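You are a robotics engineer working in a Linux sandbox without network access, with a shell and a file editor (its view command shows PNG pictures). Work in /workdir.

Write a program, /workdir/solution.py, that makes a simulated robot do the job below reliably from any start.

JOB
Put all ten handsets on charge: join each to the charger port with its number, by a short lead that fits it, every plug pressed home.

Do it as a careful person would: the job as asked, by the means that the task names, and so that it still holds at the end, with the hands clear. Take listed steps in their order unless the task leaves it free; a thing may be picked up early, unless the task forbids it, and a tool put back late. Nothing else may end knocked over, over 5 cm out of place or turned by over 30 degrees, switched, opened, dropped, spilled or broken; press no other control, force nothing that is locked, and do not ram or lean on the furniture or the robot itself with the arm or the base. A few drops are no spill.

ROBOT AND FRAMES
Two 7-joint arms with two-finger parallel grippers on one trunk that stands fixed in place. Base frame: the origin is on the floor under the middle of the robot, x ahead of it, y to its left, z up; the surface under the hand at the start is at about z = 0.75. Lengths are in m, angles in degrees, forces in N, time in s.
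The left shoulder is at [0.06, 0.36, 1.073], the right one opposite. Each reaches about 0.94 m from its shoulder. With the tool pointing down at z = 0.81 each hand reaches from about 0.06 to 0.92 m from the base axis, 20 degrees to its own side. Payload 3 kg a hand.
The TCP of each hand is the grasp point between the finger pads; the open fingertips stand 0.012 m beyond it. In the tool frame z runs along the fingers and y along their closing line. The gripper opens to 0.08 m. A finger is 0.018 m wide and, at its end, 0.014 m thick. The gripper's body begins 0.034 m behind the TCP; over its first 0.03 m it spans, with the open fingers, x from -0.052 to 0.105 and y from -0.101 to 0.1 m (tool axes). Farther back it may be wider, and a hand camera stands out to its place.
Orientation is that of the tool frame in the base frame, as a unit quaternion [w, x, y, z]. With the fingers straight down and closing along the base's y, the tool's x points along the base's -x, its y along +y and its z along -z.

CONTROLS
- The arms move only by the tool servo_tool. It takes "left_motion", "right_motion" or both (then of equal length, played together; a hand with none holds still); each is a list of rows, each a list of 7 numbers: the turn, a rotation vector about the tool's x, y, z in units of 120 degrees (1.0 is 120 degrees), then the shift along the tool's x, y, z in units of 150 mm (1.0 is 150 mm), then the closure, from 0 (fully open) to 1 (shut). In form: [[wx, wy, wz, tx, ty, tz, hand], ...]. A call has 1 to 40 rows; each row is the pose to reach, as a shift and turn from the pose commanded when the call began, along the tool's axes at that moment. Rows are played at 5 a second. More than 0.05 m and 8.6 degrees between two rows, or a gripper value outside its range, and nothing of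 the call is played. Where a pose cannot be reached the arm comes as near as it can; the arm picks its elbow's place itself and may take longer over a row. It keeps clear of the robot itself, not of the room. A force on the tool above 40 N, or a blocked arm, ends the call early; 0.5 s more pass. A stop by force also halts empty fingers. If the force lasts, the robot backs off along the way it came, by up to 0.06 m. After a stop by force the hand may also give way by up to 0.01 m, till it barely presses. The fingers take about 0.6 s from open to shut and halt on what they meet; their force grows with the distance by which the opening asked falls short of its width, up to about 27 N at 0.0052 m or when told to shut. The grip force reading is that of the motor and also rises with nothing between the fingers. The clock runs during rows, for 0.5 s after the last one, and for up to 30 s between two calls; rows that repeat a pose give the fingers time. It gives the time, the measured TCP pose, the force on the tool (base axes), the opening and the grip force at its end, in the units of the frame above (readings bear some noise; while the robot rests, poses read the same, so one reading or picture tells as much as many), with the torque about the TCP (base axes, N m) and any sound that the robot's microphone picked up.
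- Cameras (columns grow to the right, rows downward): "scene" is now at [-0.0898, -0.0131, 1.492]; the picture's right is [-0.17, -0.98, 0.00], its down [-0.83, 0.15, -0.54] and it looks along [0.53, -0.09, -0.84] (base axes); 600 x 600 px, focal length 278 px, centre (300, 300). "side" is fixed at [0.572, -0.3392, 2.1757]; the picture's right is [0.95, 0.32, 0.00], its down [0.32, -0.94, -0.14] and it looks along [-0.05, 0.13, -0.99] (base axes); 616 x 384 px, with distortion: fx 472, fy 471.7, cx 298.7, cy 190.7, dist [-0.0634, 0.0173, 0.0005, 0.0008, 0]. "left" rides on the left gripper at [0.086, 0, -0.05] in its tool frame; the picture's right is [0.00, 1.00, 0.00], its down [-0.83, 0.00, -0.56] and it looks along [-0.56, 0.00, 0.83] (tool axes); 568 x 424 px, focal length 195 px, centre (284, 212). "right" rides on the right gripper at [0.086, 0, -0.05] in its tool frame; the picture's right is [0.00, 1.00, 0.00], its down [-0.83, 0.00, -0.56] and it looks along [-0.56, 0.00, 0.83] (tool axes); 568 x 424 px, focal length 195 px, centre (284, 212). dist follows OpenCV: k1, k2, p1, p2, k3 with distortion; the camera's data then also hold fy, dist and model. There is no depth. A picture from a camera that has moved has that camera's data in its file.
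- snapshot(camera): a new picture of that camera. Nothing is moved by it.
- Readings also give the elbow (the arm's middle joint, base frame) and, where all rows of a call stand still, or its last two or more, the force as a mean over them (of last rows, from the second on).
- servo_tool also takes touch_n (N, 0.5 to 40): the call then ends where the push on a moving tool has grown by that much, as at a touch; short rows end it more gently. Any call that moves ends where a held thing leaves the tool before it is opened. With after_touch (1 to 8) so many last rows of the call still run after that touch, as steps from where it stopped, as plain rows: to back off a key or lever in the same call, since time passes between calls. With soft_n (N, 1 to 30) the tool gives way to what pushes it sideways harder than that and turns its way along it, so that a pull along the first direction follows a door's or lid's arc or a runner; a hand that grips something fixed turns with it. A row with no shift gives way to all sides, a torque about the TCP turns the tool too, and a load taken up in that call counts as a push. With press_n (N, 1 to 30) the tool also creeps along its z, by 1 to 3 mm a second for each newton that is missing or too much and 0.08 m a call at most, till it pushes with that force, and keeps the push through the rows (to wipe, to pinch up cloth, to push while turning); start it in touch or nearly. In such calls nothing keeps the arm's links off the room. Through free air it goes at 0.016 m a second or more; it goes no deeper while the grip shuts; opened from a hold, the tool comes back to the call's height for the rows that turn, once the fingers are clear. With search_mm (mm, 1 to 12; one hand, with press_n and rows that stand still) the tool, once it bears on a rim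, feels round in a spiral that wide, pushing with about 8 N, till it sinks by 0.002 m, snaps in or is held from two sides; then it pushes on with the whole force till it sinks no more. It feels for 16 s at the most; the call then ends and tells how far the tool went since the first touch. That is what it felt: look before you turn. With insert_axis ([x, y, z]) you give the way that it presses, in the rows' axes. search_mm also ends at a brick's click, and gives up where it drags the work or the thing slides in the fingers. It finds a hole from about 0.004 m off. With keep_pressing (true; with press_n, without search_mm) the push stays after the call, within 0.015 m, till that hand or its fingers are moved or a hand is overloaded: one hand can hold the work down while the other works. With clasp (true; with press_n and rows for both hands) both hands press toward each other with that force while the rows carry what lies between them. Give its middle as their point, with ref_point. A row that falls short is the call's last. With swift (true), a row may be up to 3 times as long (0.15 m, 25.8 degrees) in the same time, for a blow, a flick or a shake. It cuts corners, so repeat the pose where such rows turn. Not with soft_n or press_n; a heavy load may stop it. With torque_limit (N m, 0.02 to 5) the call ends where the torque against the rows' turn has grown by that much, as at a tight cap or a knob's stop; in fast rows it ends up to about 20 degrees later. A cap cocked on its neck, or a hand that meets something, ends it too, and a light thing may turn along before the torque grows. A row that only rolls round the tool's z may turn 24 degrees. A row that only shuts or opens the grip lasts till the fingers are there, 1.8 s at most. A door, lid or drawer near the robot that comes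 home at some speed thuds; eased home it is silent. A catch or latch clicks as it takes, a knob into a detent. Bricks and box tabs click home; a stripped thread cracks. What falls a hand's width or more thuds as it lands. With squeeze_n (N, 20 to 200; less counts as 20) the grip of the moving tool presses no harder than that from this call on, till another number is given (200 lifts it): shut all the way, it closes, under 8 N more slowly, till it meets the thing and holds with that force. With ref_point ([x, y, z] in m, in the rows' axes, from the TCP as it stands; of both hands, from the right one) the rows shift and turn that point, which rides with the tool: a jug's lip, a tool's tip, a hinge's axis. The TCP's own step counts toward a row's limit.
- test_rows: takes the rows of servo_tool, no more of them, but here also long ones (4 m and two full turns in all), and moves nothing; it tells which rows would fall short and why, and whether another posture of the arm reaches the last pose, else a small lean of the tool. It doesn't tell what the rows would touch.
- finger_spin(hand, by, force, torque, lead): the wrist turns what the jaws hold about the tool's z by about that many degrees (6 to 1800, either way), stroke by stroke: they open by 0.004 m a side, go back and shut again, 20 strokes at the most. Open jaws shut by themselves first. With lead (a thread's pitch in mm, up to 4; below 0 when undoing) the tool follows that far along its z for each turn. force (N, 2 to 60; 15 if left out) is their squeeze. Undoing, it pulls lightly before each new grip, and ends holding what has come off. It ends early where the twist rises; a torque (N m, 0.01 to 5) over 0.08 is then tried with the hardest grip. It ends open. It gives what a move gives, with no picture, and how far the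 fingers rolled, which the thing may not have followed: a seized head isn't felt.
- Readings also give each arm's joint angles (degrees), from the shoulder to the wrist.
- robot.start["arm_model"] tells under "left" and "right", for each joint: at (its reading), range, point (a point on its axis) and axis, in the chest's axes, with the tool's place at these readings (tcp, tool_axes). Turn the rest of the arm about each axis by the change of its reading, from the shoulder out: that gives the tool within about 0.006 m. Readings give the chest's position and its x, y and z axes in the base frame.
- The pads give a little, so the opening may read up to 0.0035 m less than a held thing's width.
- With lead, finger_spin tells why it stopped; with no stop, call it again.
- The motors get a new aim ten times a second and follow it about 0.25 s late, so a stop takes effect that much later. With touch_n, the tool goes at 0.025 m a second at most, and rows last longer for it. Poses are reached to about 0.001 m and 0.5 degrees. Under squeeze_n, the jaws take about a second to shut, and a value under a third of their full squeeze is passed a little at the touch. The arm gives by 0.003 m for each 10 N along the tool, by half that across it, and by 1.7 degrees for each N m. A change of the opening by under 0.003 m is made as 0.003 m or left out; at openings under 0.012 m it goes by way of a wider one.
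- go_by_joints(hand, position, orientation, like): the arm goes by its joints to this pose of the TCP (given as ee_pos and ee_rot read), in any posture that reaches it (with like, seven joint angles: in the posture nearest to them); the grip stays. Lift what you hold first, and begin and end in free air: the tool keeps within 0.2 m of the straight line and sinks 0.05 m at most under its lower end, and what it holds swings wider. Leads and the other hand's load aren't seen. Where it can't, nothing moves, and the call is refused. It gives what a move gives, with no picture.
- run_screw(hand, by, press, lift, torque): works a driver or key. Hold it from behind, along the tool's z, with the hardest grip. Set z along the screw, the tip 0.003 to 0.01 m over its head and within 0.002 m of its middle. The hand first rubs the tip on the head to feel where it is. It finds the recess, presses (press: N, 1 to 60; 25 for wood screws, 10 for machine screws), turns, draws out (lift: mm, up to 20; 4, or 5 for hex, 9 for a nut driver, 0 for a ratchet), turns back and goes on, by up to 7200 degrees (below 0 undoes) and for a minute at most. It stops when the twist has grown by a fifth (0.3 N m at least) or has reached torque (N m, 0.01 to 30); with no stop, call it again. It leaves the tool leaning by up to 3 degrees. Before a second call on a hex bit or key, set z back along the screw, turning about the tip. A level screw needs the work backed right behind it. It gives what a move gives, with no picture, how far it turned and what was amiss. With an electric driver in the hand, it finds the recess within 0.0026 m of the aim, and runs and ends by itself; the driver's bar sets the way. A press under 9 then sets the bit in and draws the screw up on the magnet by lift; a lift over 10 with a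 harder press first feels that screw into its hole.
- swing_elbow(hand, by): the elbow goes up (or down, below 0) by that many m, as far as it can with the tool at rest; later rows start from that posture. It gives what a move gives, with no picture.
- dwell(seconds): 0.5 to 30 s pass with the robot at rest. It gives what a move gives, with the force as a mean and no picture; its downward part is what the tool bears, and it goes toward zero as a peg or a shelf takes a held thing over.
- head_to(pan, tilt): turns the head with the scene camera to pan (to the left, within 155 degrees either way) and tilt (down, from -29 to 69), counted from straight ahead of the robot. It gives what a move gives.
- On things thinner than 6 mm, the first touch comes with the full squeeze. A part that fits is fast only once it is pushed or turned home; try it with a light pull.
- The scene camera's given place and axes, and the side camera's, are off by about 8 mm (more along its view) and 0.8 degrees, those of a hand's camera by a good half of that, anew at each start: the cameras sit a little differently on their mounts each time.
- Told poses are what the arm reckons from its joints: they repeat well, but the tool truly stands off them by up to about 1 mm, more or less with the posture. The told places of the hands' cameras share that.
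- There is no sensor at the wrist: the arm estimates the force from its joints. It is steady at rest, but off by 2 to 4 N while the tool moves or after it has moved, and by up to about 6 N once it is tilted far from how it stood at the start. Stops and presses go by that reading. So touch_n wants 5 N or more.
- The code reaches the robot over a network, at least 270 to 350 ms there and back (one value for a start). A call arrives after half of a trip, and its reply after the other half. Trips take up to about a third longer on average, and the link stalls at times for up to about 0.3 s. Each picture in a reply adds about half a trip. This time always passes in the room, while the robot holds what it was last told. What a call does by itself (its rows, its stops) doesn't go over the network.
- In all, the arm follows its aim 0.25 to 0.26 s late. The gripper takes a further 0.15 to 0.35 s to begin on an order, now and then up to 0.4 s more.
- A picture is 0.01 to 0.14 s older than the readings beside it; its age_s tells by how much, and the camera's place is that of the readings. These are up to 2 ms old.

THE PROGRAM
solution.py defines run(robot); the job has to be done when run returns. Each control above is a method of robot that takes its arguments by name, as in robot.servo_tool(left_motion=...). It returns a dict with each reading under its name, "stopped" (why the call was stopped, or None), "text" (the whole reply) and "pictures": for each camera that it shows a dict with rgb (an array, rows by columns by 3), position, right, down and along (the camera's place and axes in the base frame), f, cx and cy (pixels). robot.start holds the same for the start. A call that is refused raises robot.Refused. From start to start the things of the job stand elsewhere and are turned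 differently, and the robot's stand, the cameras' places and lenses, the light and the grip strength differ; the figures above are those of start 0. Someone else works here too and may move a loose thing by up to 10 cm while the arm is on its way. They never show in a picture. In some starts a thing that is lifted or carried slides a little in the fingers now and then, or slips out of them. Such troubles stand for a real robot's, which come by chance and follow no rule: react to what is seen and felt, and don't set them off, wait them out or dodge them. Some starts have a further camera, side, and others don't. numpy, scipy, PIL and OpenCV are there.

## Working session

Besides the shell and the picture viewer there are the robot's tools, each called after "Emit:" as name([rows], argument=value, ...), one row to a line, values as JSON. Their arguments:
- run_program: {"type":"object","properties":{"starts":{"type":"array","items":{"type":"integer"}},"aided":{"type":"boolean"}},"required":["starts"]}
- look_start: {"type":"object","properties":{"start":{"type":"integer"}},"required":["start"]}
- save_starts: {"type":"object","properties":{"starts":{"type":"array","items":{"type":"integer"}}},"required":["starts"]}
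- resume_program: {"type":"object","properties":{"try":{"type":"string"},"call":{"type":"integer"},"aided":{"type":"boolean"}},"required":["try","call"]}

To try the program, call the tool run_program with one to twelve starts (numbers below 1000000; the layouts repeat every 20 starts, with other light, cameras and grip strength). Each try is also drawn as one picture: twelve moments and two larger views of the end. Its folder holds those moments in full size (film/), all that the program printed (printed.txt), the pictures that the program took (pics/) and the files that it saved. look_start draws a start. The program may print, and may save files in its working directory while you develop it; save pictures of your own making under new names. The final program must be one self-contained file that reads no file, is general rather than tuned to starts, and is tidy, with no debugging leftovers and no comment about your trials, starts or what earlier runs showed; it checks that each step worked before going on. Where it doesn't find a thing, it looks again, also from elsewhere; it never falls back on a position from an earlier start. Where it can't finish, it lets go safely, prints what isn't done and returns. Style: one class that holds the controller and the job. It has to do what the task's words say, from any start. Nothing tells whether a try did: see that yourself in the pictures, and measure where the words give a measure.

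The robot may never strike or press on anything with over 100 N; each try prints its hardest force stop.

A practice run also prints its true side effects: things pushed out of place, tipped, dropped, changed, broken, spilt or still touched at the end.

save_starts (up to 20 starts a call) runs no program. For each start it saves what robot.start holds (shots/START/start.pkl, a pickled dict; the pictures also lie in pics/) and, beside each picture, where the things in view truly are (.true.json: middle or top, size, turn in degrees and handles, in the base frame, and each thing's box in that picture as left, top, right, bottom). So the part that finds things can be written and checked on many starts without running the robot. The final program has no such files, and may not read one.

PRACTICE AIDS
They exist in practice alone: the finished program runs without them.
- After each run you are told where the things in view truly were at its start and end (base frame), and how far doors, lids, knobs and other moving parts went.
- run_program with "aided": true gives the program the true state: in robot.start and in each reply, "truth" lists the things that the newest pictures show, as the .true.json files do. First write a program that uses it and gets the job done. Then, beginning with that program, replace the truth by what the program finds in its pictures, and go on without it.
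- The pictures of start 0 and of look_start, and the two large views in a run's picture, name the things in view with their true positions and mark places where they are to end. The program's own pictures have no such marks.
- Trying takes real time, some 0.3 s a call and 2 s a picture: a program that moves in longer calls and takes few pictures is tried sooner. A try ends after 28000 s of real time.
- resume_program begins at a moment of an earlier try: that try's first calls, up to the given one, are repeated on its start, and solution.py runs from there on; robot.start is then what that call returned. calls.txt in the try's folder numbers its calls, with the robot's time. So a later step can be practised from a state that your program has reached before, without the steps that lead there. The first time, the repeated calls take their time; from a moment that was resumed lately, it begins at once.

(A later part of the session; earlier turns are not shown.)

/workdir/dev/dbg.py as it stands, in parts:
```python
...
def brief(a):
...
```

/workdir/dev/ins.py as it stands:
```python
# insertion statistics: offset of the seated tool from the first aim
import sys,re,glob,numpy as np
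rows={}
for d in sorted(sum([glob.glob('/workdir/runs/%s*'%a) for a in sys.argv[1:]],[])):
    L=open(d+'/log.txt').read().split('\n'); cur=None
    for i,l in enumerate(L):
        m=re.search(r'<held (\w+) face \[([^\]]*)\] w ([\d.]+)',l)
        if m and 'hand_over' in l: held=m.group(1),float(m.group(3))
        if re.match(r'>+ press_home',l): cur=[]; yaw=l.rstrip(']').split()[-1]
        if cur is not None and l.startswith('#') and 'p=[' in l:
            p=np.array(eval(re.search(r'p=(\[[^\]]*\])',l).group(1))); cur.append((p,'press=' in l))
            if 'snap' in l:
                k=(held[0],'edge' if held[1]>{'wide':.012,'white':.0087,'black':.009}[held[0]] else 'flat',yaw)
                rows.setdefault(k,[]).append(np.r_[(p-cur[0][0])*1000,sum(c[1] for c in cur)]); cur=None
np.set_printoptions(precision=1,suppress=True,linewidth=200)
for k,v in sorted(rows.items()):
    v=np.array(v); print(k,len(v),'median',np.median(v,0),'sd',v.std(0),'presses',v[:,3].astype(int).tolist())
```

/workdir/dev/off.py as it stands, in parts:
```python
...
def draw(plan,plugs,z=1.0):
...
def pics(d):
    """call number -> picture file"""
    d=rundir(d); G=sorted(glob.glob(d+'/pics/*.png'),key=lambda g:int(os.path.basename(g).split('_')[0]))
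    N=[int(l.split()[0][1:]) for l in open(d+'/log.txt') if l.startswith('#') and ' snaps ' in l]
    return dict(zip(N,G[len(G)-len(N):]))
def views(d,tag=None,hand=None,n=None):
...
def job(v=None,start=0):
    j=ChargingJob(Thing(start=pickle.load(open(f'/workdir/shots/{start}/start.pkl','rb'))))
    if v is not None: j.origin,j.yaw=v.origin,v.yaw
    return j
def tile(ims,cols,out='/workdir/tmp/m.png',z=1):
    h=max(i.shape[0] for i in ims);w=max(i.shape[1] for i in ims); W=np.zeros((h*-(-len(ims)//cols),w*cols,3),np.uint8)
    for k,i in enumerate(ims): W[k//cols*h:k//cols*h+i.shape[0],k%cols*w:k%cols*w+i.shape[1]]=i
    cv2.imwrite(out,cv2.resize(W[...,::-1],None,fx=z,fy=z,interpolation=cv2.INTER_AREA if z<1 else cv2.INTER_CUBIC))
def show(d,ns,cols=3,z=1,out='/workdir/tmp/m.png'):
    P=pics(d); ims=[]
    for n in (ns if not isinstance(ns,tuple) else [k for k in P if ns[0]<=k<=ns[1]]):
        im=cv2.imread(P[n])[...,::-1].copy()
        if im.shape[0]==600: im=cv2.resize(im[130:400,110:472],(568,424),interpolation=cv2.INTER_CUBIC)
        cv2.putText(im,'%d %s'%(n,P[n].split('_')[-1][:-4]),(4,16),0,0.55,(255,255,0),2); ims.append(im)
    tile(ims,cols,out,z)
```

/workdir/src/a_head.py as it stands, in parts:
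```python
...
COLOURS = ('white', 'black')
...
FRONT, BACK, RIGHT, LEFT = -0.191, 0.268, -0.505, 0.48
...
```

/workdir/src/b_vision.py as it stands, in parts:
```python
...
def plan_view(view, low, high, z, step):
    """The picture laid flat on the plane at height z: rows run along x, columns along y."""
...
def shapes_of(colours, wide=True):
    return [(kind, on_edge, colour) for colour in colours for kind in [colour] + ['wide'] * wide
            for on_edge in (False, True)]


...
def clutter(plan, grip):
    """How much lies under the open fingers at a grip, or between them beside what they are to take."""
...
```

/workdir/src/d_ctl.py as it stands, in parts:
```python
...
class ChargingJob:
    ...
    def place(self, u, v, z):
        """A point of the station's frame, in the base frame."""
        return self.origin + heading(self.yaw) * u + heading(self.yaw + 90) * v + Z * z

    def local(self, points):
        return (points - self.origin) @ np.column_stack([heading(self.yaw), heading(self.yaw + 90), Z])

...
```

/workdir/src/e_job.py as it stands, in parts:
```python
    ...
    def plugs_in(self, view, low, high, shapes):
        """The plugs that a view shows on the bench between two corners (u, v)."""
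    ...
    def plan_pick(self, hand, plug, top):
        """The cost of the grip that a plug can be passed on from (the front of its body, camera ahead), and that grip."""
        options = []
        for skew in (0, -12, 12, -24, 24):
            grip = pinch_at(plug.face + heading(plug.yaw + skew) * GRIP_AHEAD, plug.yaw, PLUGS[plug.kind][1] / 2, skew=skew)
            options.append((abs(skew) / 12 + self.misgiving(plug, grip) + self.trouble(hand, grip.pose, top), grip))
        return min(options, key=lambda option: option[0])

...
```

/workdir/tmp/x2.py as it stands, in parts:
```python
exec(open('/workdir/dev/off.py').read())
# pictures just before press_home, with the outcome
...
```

View /workdir/tmp/m.png

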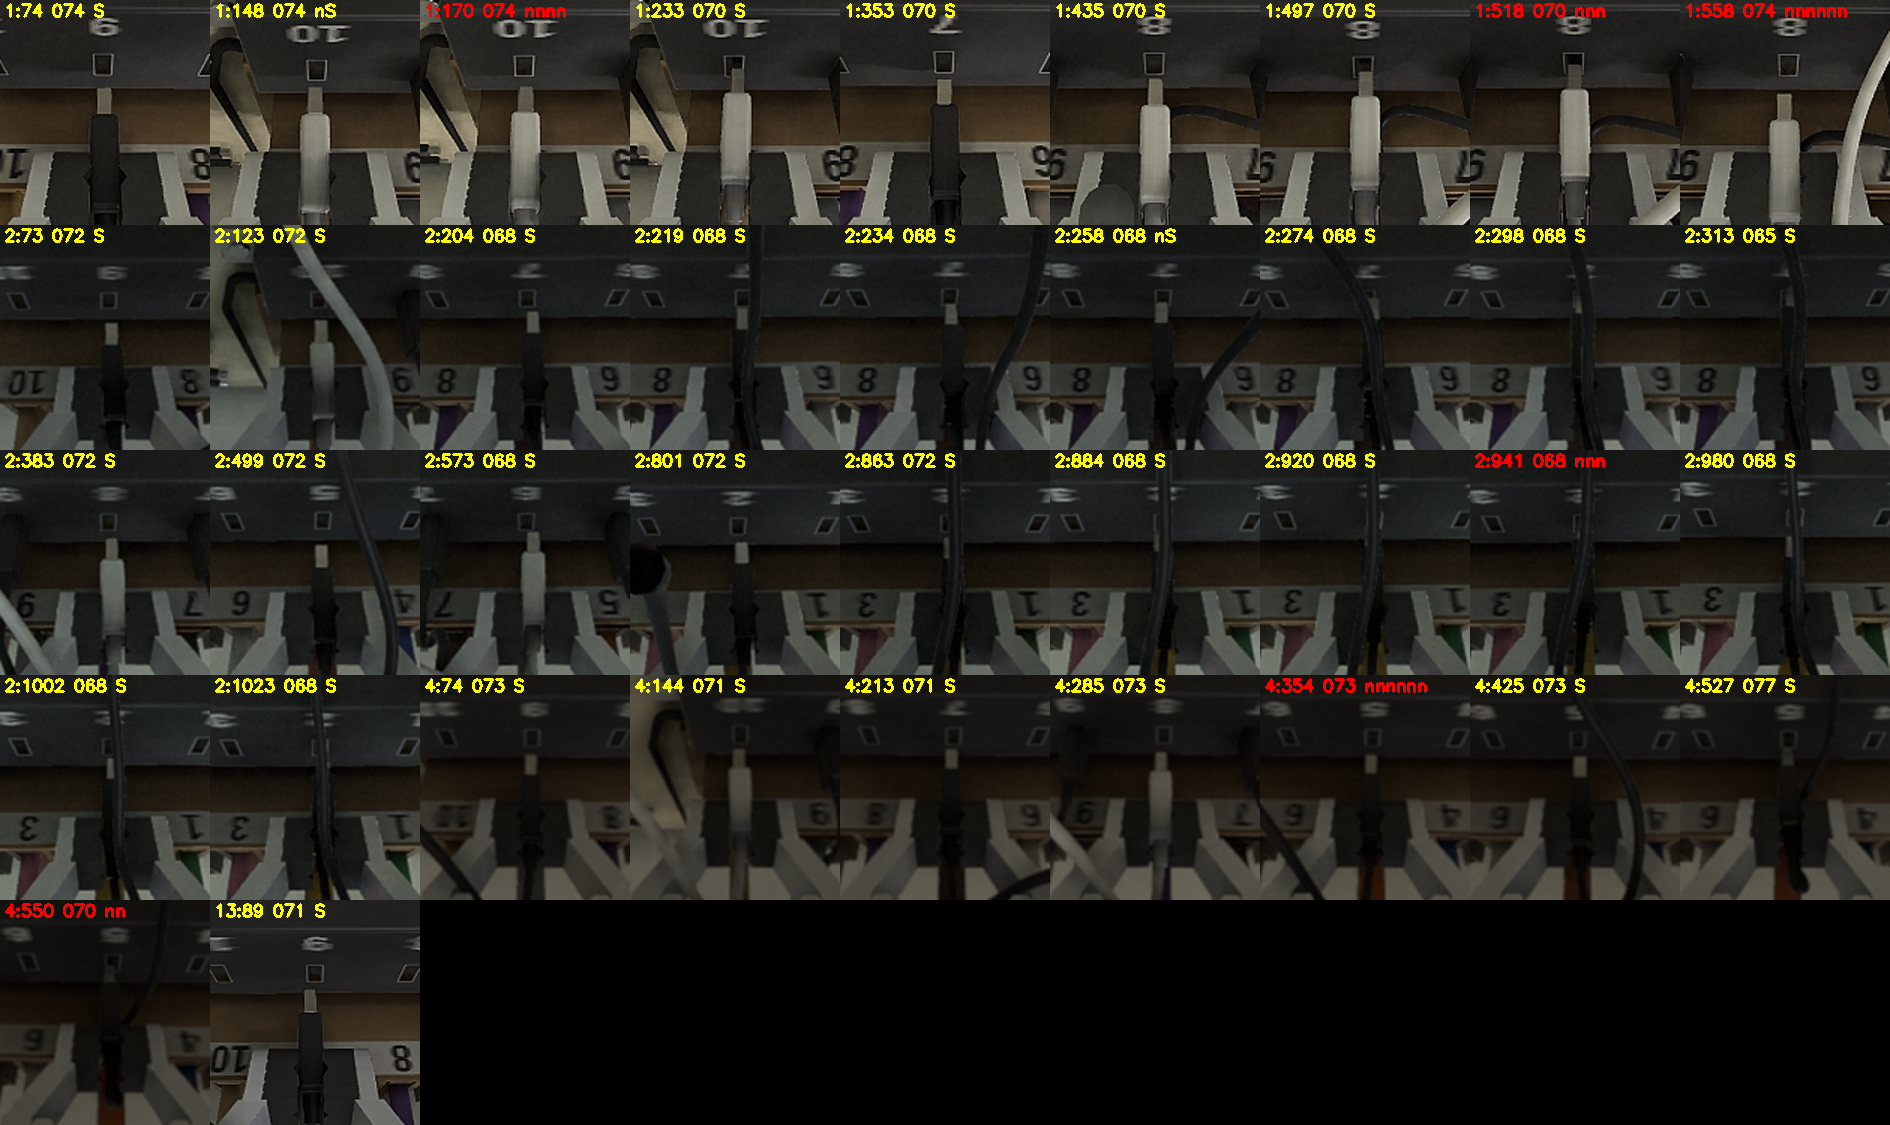

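View /workdir/tmp/m2.png

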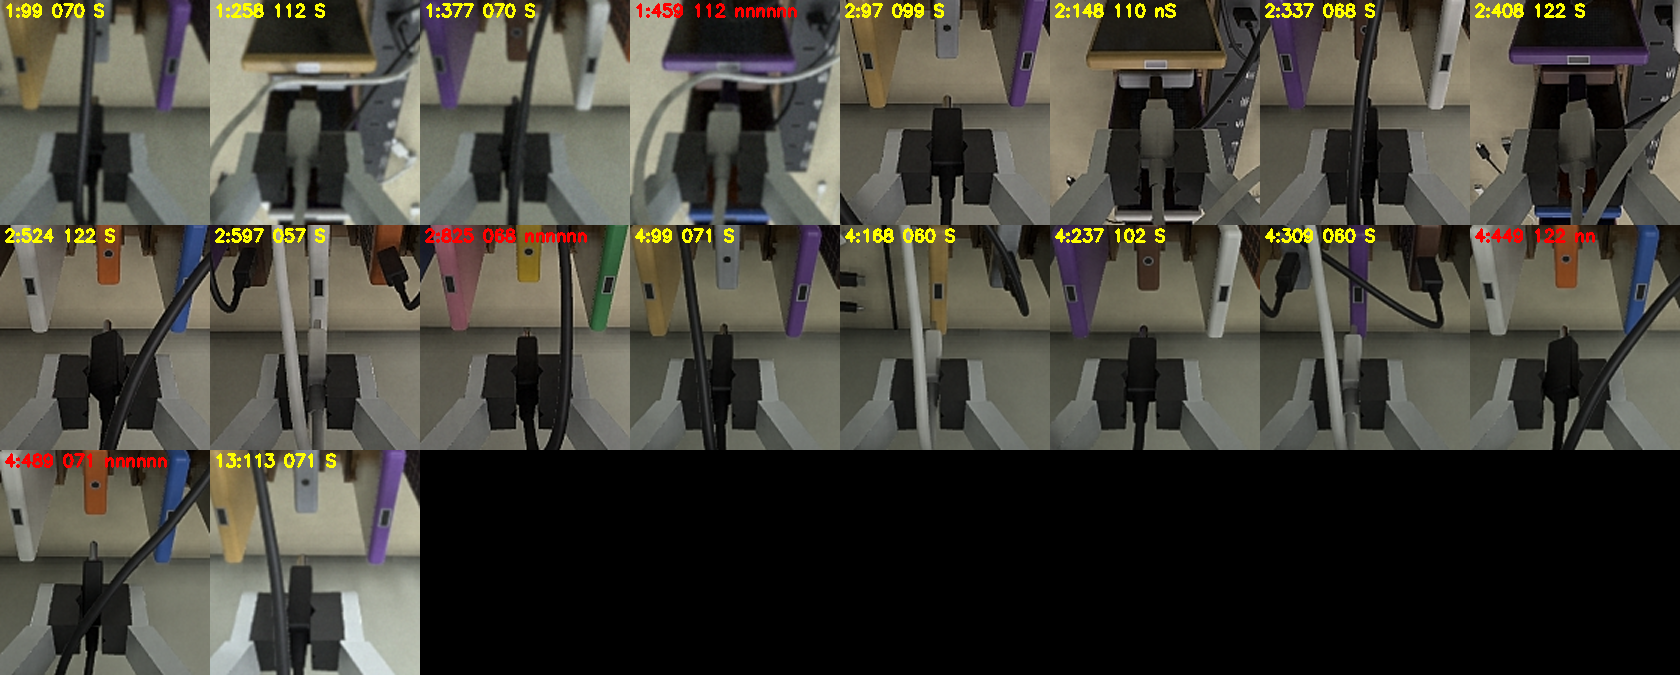

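```bash
cd /workdir; ls runs/022_start4 | grep -v pkl; ls runs/022_start4/pics | head -12; cat runs/022_start4/pics/010*.json | head -40; python3 -c "
import pickle,glob
v=pickle.load(open(sorted(glob.glob('runs/022_start4/v*.pkl'))[20],'rb'))
for t in v['truth']: print(t)"
```

```text
calls.txt
film
film.png
log.txt
pics
printed.txt
solution.py
000_left.json
000_left.png
000_right.json
000_right.png
000_scene.json
000_scene.png
000_side.json
000_side.png
002_left.json
002_left.png
003_right.json
003_right.png
{'name': 'short white lead', 'centre': [0.648, 0.159, 0.752], 'corners': [[0.669, 0.089, 0.753], [0.663, 0.21, 0.752], [0.631, 0.21, 0.752], [0.627, 0.091, 0.754]], 'top_z': 0.754}
{'name': 'wide white plug', 'centre': [0.627, 0.072, 0.754], 'size': [0.008, 0.016, 0.041], 'yaw': -90.0, 'tilt': 90, 'foot_top_z': [0.75, 0.758]}
{'name': 'narrow white plug', 'centre': [0.669, 0.072, 0.753], 'size': [0.007, 0.012, 0.036], 'yaw': 93.0, 'tilt': 90, 'foot_top_z': [0.75, 0.757]}
{'name': 'short black lead', 'centre': [0.442, -0.305, 0.892], 'corners': [[0.508, -0.286, 0.903], [0.508, -0.285, 0.915], [0.413, -0.331, 0.908], [0.414, -0.338, 0.918]], 'top_z': 0.924}
{'name': 'wide black plug', 'centre': [0.432, -0.286, 0.789], 'size': [0.008, 0.016, 0.041], 'yaw': 90.0, 'tilt': 0, 'foot_top_z': [0.769, 0.81]}
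{'name': 'round-pin black plug', 'centre': [0.508, -0.286, 0.884], 'size': [0.008, 0.011, 0.041], 'yaw': -90.0, 'tilt': 1, 'foot_top_z': [0.863, 0.904]}
{'name': 'short white lead', 'centre': [0.469, 0.213, 0.752], 'corners': [[0.498, 0.146, 0.753], [0.478, 0.266, 0.752], [0.447, 0.262, 0.752], [0.456, 0.143, 0.754]], 'top_z': 0.754}
{'name': 'wide white plug', 'centre': [0.458, 0.124, 0.754], 'size': [0.008, 0.016, 0.041], 'yaw': -84.0, 'tilt': 90, 'foot_top_z': [0.75, 0.758]}
{'name': 'narrow white plug', 'centre': [0.5, 0.129, 0.753], 'size': [0.007, 0.012, 0.036], 'yaw': 99.0, 'tilt': 90, 'foot_top_z': [0.75, 0.757]}
{'name': 'short white lead', 'centre': [0.27, 0.164, 0.752], 'corners': [[0.319, 0.111, 0.753], [0.261, 0.217, 0.752], [0.233, 0.203, 0.752], [0.281, 0.094, 0.754]], 'top_z': 0.754}
{'name': 'wide white plug', 'centre': [0.289, 0.077, 0.754], 'size': [0.008, 0.016, 0.041], 'yaw': -64.0, 'tilt': 90, 'foot_top_z': [0.75, 0.758]}
{'name': 'narrow white plug', 'centre': [0.327, 0.095, 0.753], 'size': [0.007, 0.012, 0.036], 'yaw': 115.0, 'tilt': 90, 'foot_top_z': [0.75, 0.757]}
{'name': 'short black lead', 'centre': [0.626, -0.52, 0.753], 'corners': [[0.654, -0.456, 0.754], [0.613, -0.449, 0.754], [0.605, -0.574, 0.752], [0.635, -0.576, 0.752]], 'top_z': 0.755}
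{'name': 'wide black plug', 'centre': [0.615, -0.429, 0.754], 'size': [0.008, 0.016, 0.041], 'yaw': 84.0, 'tilt': 90, 'foot_top_z': [0.75, 0.758]}
{'name': 'round-pin black plug', 'centre': [0.657, -0.436, 0.754], 'size': [0.008, 0.011, 0.041], 'yaw': -16.0, 'tilt': 90, 'foot_top_z': [0.75, 0.758]}
{'name': 'short white lead', 'centre': [0.59, -0.52, 0.753], 'corners': [[0.631, -0.562, 0.753], [0.574, -0.448, 0.753], [0.54, -0.471, 0.754], [0.607, -0.577, 0.755]], 'top_z': 0.755}cat: 'runs/022_start4/pics/010*.json': No such file or directory
```

```bash
cd /workdir; cat > tmp/x3.py <<'EOF'
exec(open('/workdir/dev/off.py').read())
# x3.py run lo hi [tags] : plan views with detections
run=sys.argv[1]; lo,hi=int(sys.argv[2]),int(sys.argv[3]); tag=sys.argv[4] if len(sys.argv)>4 else 'scan'
s=int(run.split('start')[1])%20; ims=[]
for v in views(run,tag):
    if not lo<=v.n<=hi: continue
    j=job(v,s); e=j.local(v.p)
    low,high=(max(FRONT-0.02,e[0]-0.2),e[1]-0.27),(min(BACK,max(FRONT-0.02,e[0]-0.2)+0.28),e[1]+0.27)
    P=j.plugs_in(v,low,high,shapes_of(COLOURS))
    if P: im=draw(P[0].plan,P,1.0)
    else:
        c=np.array([j.place(a,b,0) for a in (low[0],high[0]) for b in (low[1],high[1])]); im=plan_view(v,c.min(0),c.max(0),0.754,0.001).rgb
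    cv2.putText(im,'%d v%.2f'%(v.n,e[1]),(4,16),0,0.55,(255,255,0),2); ims.append(im)
tile(ims[:15],3)
EOF
python3 tmp/x3.py 022_start2 605 785
```

```text
(no output)
```

View /workdir/tmp/m.png

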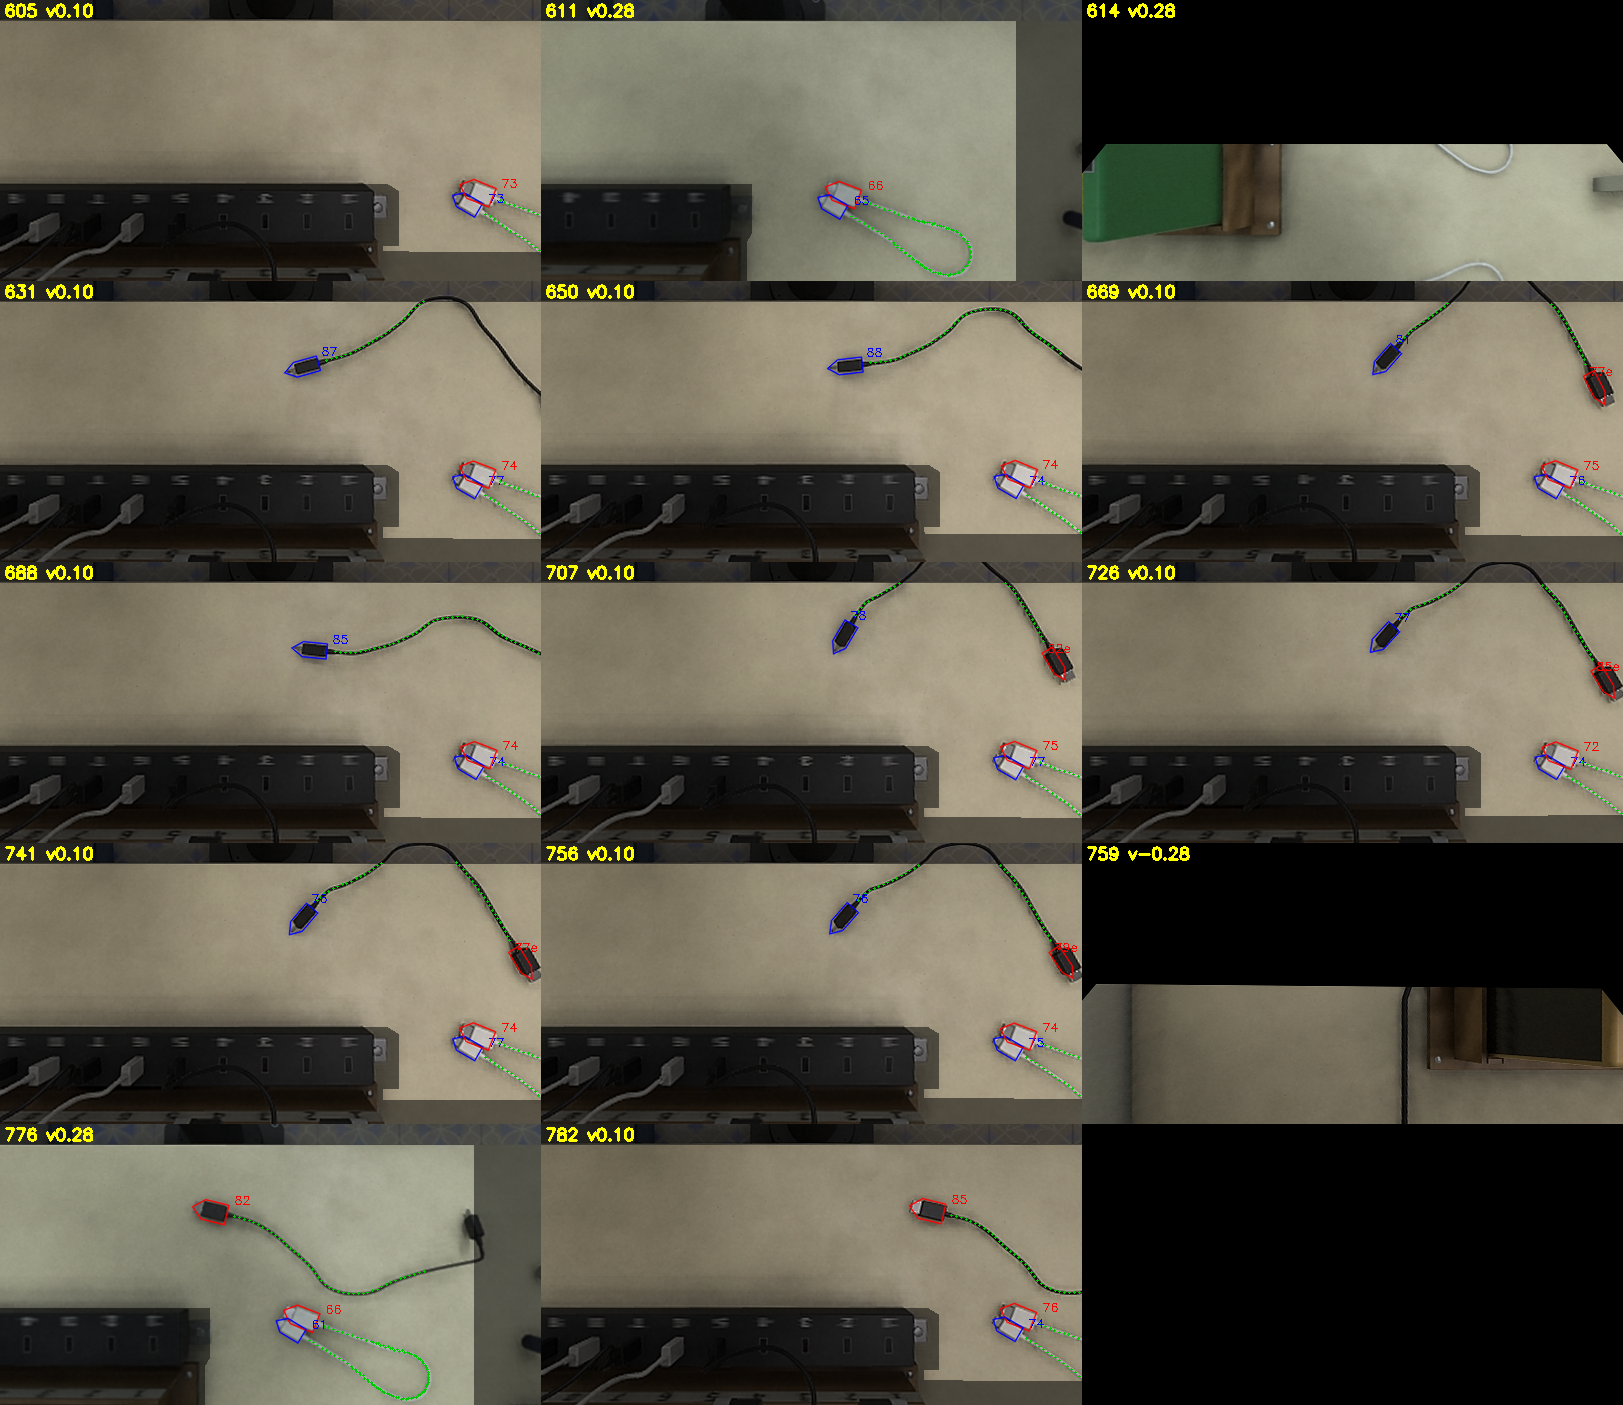

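```bash
cd /workdir; ls runs | tr '\n' ' '; echo; for d in runs/01[3-9]* runs/02*; do n=$(grep -c "^#.*left the tool" $d/log.txt 2>/dev/null); t=$(grep "^#" $d/log.txt | tail -1 | cut -d' ' -f2); [ "$n" != "0" ] && echo $d $n $t && grep "^#.*left the tool" $d/log.txt | cut -c1-110; done; python3 dev/ins.py 018 019 022 | tail -30
```

```text
002_start1 003_start0 004_start0 005_start0 006_start0 007_start0 008_start0 009_start1 009_start13 009_start3 009_start4 009_start7 009_start8 010_start10 010_start11 010_start2 010_start5 010_start6 010_start9 011_start0 012_start0 013_start0 014_start0 014_start5 014_start9 015_start0 015_start5 015_start9 016_start0 017_start0 018_start0 018_start2 018_start3 018_start7 019_start1 019_start12 019_start3 019_start5 020_start1 020_start12 021_start1 021_start10 021_start11 021_start13 021_start14 021_start15 021_start16 021_start17 021_start18 021_start4 021_start6 021_start8 022_start1 022_start13 022_start2 022_start4 
runs/014_start5 1 t=314.9
#63 t=162.4 r=129 servo right=27 | p=[0.2977, -0.1134, 0.7751] w=0.0000 F=[-1.3, -1.0, 0.7] q=[19, 15, 16, 161
runs/015_start9 2 t=733.5
#41 t=86.9 r=74 servo left_=34 | p=[0.2928, -0.4394, 0.9617] w=0.0000 F=[0.4, -0.3, 1.9] q=[55, 50, 26, 73, -1
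#160 t=402.5 r=441 servo right=20 | p=[0.2709, 0.019, 0.8832] w=0.0000 F=[-0.3, -0.1, -0.3] q=[-41, -5, 103, 1
runs/019_start3 3 t=1764.1
#274 t=658.4 r=962 servo right=18 | p=[0.3662, 0.1141, 0.9026] w=0.0000 F=[-2.4, 0.6, -0.3] q=[18, 21, 40, 124
#554 t=1344.4 r=1703 servo right=34 | p=[0.3643, -0.4341, 0.9128] w=0.0000 F=[-1.4, 1.2, -0.7] q=[-25, -15, 1,
#629 t=1530.2 r=1960 servo left_=12 | p=[0.3256, 0.1188, 1.0028] w=0.0000 F=[2.3, 1.1, 1.9] q=[50, -29, -8, 15
('black', 'edge', '180') 10 median [  0.3   0.3 -14.2   1. ] sd [1.  0.6 1.3 0.3] presses [1, 1, 1, 1, 2, 1, 1, 1, 1, 1]
('black', 'flat', '180') 17 median [  0.8   0.3 -13.6   1. ] sd [1.5 0.6 2.4 0. ] presses [1, 1, 1, 1, 1, 1, 1, 1, 1, 1, 1, 1, 1, 1, 1, 1, 1]
('white', 'edge', '180') 1 median [ 0.3  0.3 -8.3  1. ] sd [0. 0. 0. 0.] presses [1]
('white', 'edge', '270') 20 median [-0.4 -1.5 -9.5  1. ] sd [0.8 2.  1.3 0.7] presses [1, 1, 1, 1, 4, 1, 1, 1, 2, 1, 2, 2, 2, 1, 2, 1, 1, 1, 2, 1]
('white', 'flat', '180') 6 median [-0.4  0.6 -7.9  1. ] sd [0.5 1.3 1.3 0. ] presses [1, 1, 1, 1, 1, 1]
('wide', 'flat', '180') 67 median [  0.2   0.3 -13.7   1. ] sd [1.2 0.7 2.1 0.4] presses [1, 2, 1, 1, 1, 1, 1, 1, 1, 1, 1, 1, 1, 1, 1, 1, 1, 1, 1, 1, 4, 1, 1, 1, 1, 1, 1, 2, 1, 1, 1, 1, 1, 2, 1, 1, 1, 1, 1, 1, 1, 2, 1, 1, 1, 1, 1, 1, 1, 1, 1, 2, 1, 1, 1, 1, 1, 1, 1, 1, 1, 1, 1, 1, 1, 1, 1]
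```

```bash
cd /workdir; sed -n '/^#144 /,/^#171 /p' runs/022_start1/log.txt | cut -c1-170 | grep -v "snaps"; python3 - <<'EOF'
exec(open('/workdir/dev/off.py').read())
P=pics('022_start1'); print([n for n in P if 100<n<260])
show('022_start1',[n for n in P if 145<n<200 or 210<n<245][:12],4,0.85)
EOF
```

```text
#144 t=341.3 r=445 servo left_=23 | p=[0.3371, -0.1365, 1.0567] w=0.0074 F=[-0.1, 0.7, 0.8] q=[24, -1, 38, 126, -12, 44, 43] 
#145 t=343.0 r=447 servo left_=4 | p=[0.3359, -0.1646, 1.0529] w=0.0074 F=[-0.2, 2.5, 0.7] q=[29, 7, 39, 117, -29, 53, 84] 
#146 t=344.7 r=450 go_by hand=left | p=[0.3366, -0.1645, 1.0532] w=0.0074 F=[-0.6, 0.7, 0.3] q=[52, 5, 15, 117, -25, 52, 82] 
#147 t=348.6 r=455 servo left_=15 | p=[0.4254, -0.3249, 0.8215] w=0.0074 F=[-0.7, 1.6, 0.4] q=[58, 56, 9, 71, -35, 49, 86] 
>>> press_home [left [ 0.432  -0.3242  0.779 ] 180]
#149 t=350.3 r=459 servo left_=2 | p=[0.427, -0.3243, 0.8144] w=0.0074 F=[-0.9, 1.4, 0.9] q=[58, 57, 9, 71, -35, 48, 86] 
#150 t=358.6 r=478 servo left_=10 press=16 searc=5 | p=[0.4261, -0.3228, 0.8063] w=0.0074 F=[-0.5, 1.7, 2.4] q=[59, 57, 8, 74, -37, 44, 89] STOP  10 (left hand): sank the
#151 t=361.5 r=486 servo left_=10 press=24 soft_=5 | p=[0.4261, -0.3234, 0.801] w=0.0074 F=[-2.0, 6.6, 24.4] q=[59, 57, 7, 74, -37, 43, 89]  heard: snap
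#152 t=363.7 r=494 servo left_=1 | p=[0.426, -0.3233, 0.8012] w=0.0262 F=[-0.9, 1.3, 1.9] q=[59, 57, 7, 74, -37, 43, 89] 
#153 t=366.4 r=500 servo left_=9 | p=[0.3745, -0.317, 0.9175] w=0.0262 F=[0.2, 0.5, -1.1] q=[61, 41, 10, 84, -34, 50, 89] 
> plug_in_small [<slot 10>]
>> find_free_end [<slot 10>]
#154 t=369.4 r=506 servo left_=10 | p=[0.3754, -0.2251, 1.0604] w=0.0262 F=[-0.1, 0.4, 0.5] q=[40, 30, 22, 79, 7, 82, 59] 
#155 t=370.8 r=509 servo left_=3 | p=[0.3761, -0.2241, 0.9534] w=0.0262 F=[-0.2, -0.6, 1.2] q=[40, 35, 21, 88, 6, 70, 56] 
#157 t=373.7 r=515 servo left_=6 | p=[0.3596, -0.316, 1.0606] w=0.0262 F=[0.3, -0.2, 0.6] q=[52, 52, 21, 43, 2, 96, 67]  heard: thud, thud
#158 t=375.2 r=519 servo left_=3 | p=[0.3699, -0.3427, 0.9518] w=0.0262 F=[0.0, 0.6, -0.1] q=[55, 66, 19, 32, 0, 92, 65] 
#160 t=378.7 r=522 servo left_=8 | p=[0.3953, -0.1239, 1.0597] w=0.0262 F=[-0.5, -1.1, 0.1] q=[30, 16, 22, 100, 10, 78, 50] 
#161 t=380.1 r=523 servo left_=3 | p=[0.3955, -0.1252, 0.9541] w=0.0262 F=[0.1, 0.0, 1.4] q=[32, 23, 22, 106, 8, 65, 48] 
>> lay_anew [<slot 10> -0.115]
#163 t=384.5 r=529 servo left_=9 | p=[0.3818, -0.3183, 1.0593] w=0.0262 F=[-0.4, 1.4, 0.9] q=[58, 33, 15, 77, -32, 64, 83] 
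#164 t=386.9 r=531 servo left_=4 | p=[0.3811, -0.3193, 0.9126] w=0.0262 F=[-0.3, 1.9, 0.2] q=[59, 42, 12, 83, -36, 50, 90] 
#165 t=392.6 r=537 servo touch=14 left_=13 | p=[0.425, -0.3244, 0.8034] w=0.0262 F=[-2.3, 0.5, 1.7] q=[59, 57, 8, 73, -38, 44, 90] 
#166 t=394.0 r=540 servo left_=1 | p=[0.4251, -0.3239, 0.8032] w=0.0074 F=[-1.8, 2.1, 0.9] q=[58, 57, 8, 74, -38, 44, 90] 
#167 t=398.6 r=553 servo left_=19 | p=[0.3476, -0.2432, 1.1119] w=0.0074 F=[0.0, 1.6, -1.1] q=[54, 16, 17, 94, -26, 65, 80]  heard: pop
>>> seat_wide [<slot 10> -0.115]
#168 t=401.0 r=558 servo left_=4 | p=[0.311, -0.1656, 1.0533] w=0.0074 F=[-0.6, 1.8, 0.1] q=[52, 4, 17, 119, -25, 53, 84] 
#169 t=405.0 r=566 servo left_=15 | p=[0.4271, -0.3235, 0.8222] w=0.0074 F=[-0.2, 1.5, 0.2] q=[58, 56, 10, 72, -36, 49, 86] 
>>>> press_home [left [ 0.432  -0.3242  0.779 ] 180]
#171 t=407.5 r=572 servo left_=2 | p=[0.4273, -0.3239, 0.815] w=0.0074 F=[-0.4, 0.6, 0.7] q=[58, 57, 10, 71, -37, 48, 87] 
[104, 108, 111, 116, 129, 132, 148, 156, 159, 162, 170, 190, 193, 196, 199, 215, 218, 233, 240, 244, 258]
```

View /workdir/tmp/m.png

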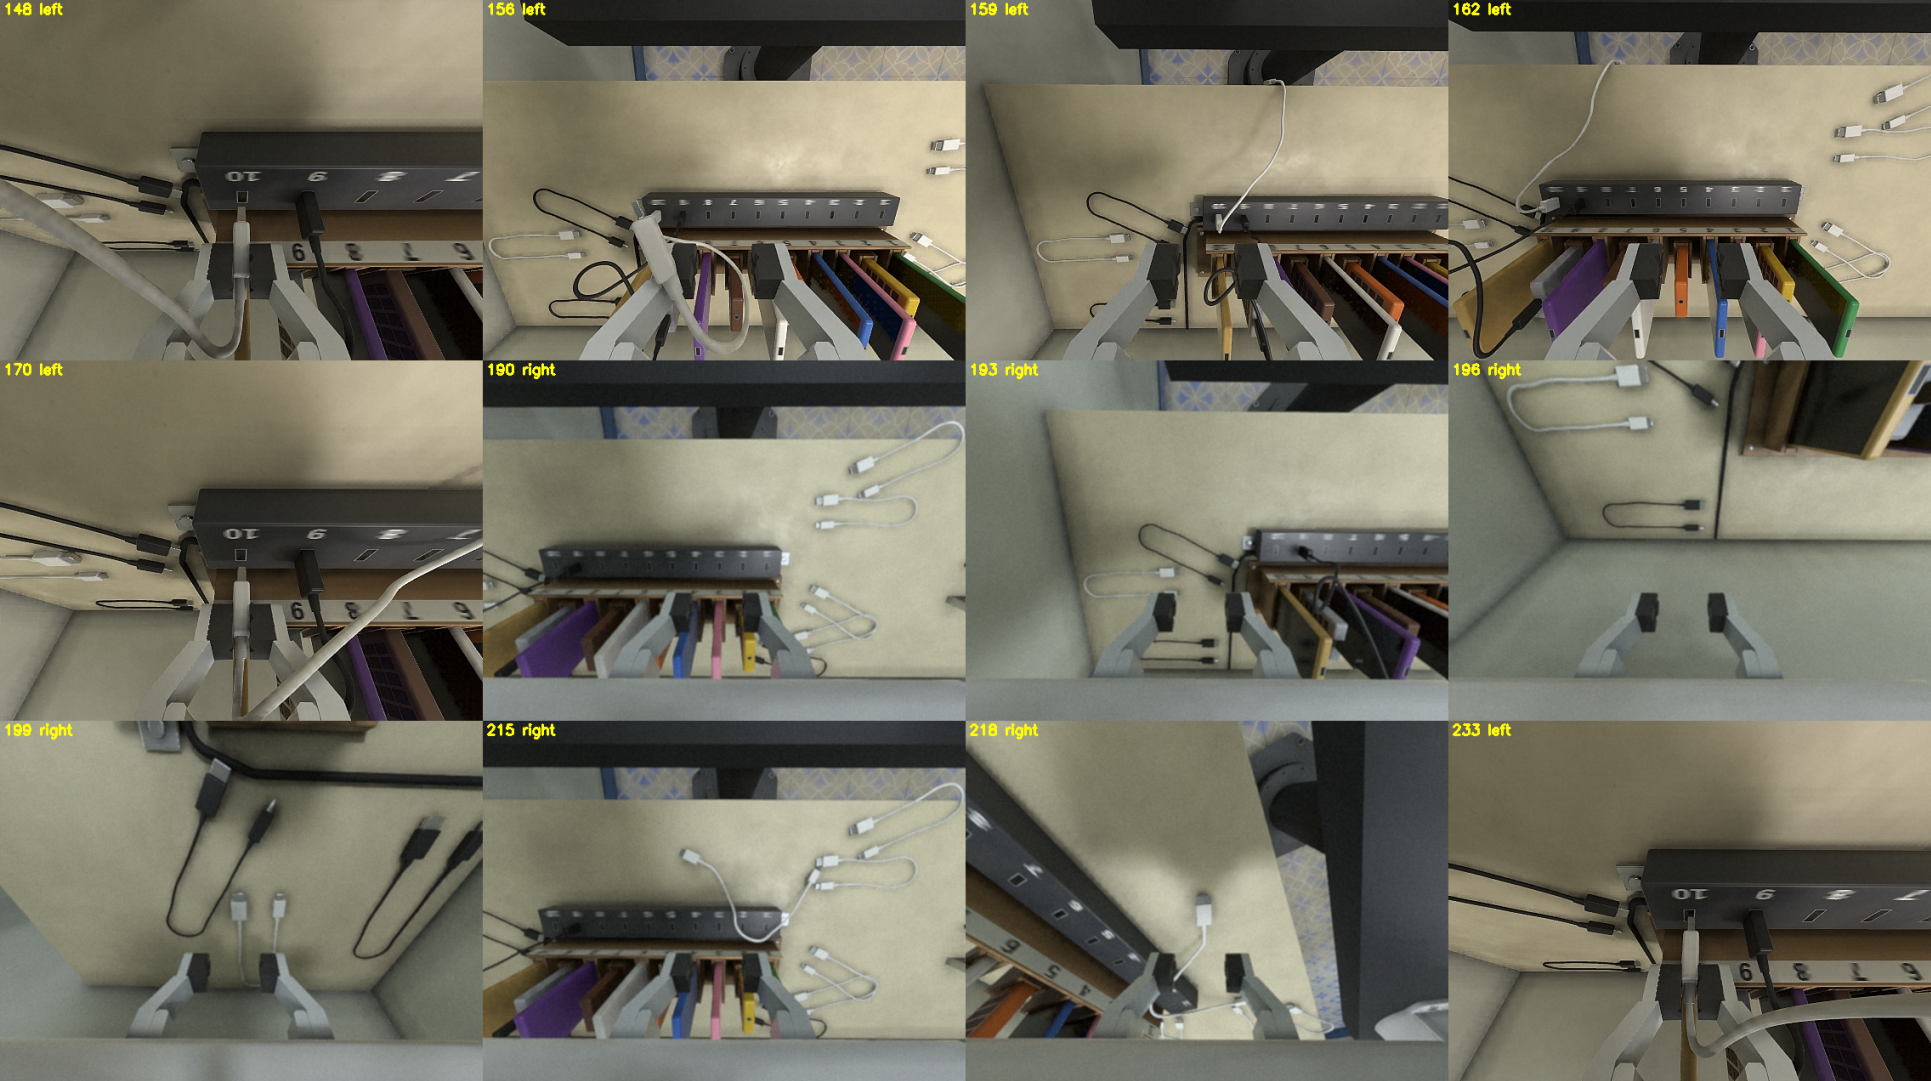

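```bash
cd /workdir; cat > tmp/x4.py <<'EOF'
exec(open('/workdir/dev/off.py').read())
ims=[]
for run,n,hand,col in (('022_start13',179,'right','white'),('022_start13',176,'right','white'),('022_start2',226,'left','black'),('022_start2',211,'left','black'),('022_start2',732,'right','black'),('022_start1',638,'right','white')):
    s=int(run.split('start')[1])%20
    v=views(run,n=n)[0]; j=job(v,s); e=j.local(v.p)
    P=j.plugs_in(v,(FRONT,e[1]-0.15),(0.05,e[1]+0.15),shapes_of(COLOURS))
    for p in P:
        c,g=j.plan_pick(hand,p,0.9); print(n,brief(p),'cost %.1f clutter %.1f'%(c,clutter(p.plan,g)))
    if P: ims+= [draw(P[0].plan,P,1.3),cv2.resize((P[0].plan.marks*255).astype(np.uint8),None,fx=1.3,fy=1.3)]
    else: ims+=[v.rgb[:312,90:480],v.rgb[:312,90:480]*0]
tile(ims,4)
EOF
python3 tmp/x4.py
```

```text
179 <w wide 0.78 (0.3986,-0.1366) 252 c8> cost 11.8 clutter 11.8
179 <w white edge 0.66 (0.4058,-0.1710) 229 c5> cost 0.1 clutter 0.0
176 <w wide 0.87 (0.3987,-0.1384) 253 c42> cost 0.0 clutter 0.0
176 <w white 0.82 (0.4104,0.0122) 60 c18> cost 0.0 clutter 0.0
226 <b black 0.86 (0.3401,-0.0322) 99 c44> cost 10.0 clutter 10.0
226 <w wide 0.85 (0.4186,-0.0758) 316 c45> cost inf clutter 0.0
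211 <w wide 0.85 (0.4178,-0.0755) 316 c45> cost inf clutter 0.0
211 <b black 0.80 (0.3529,-0.0235) 93 c44> cost 9.4 clutter 9.4
```

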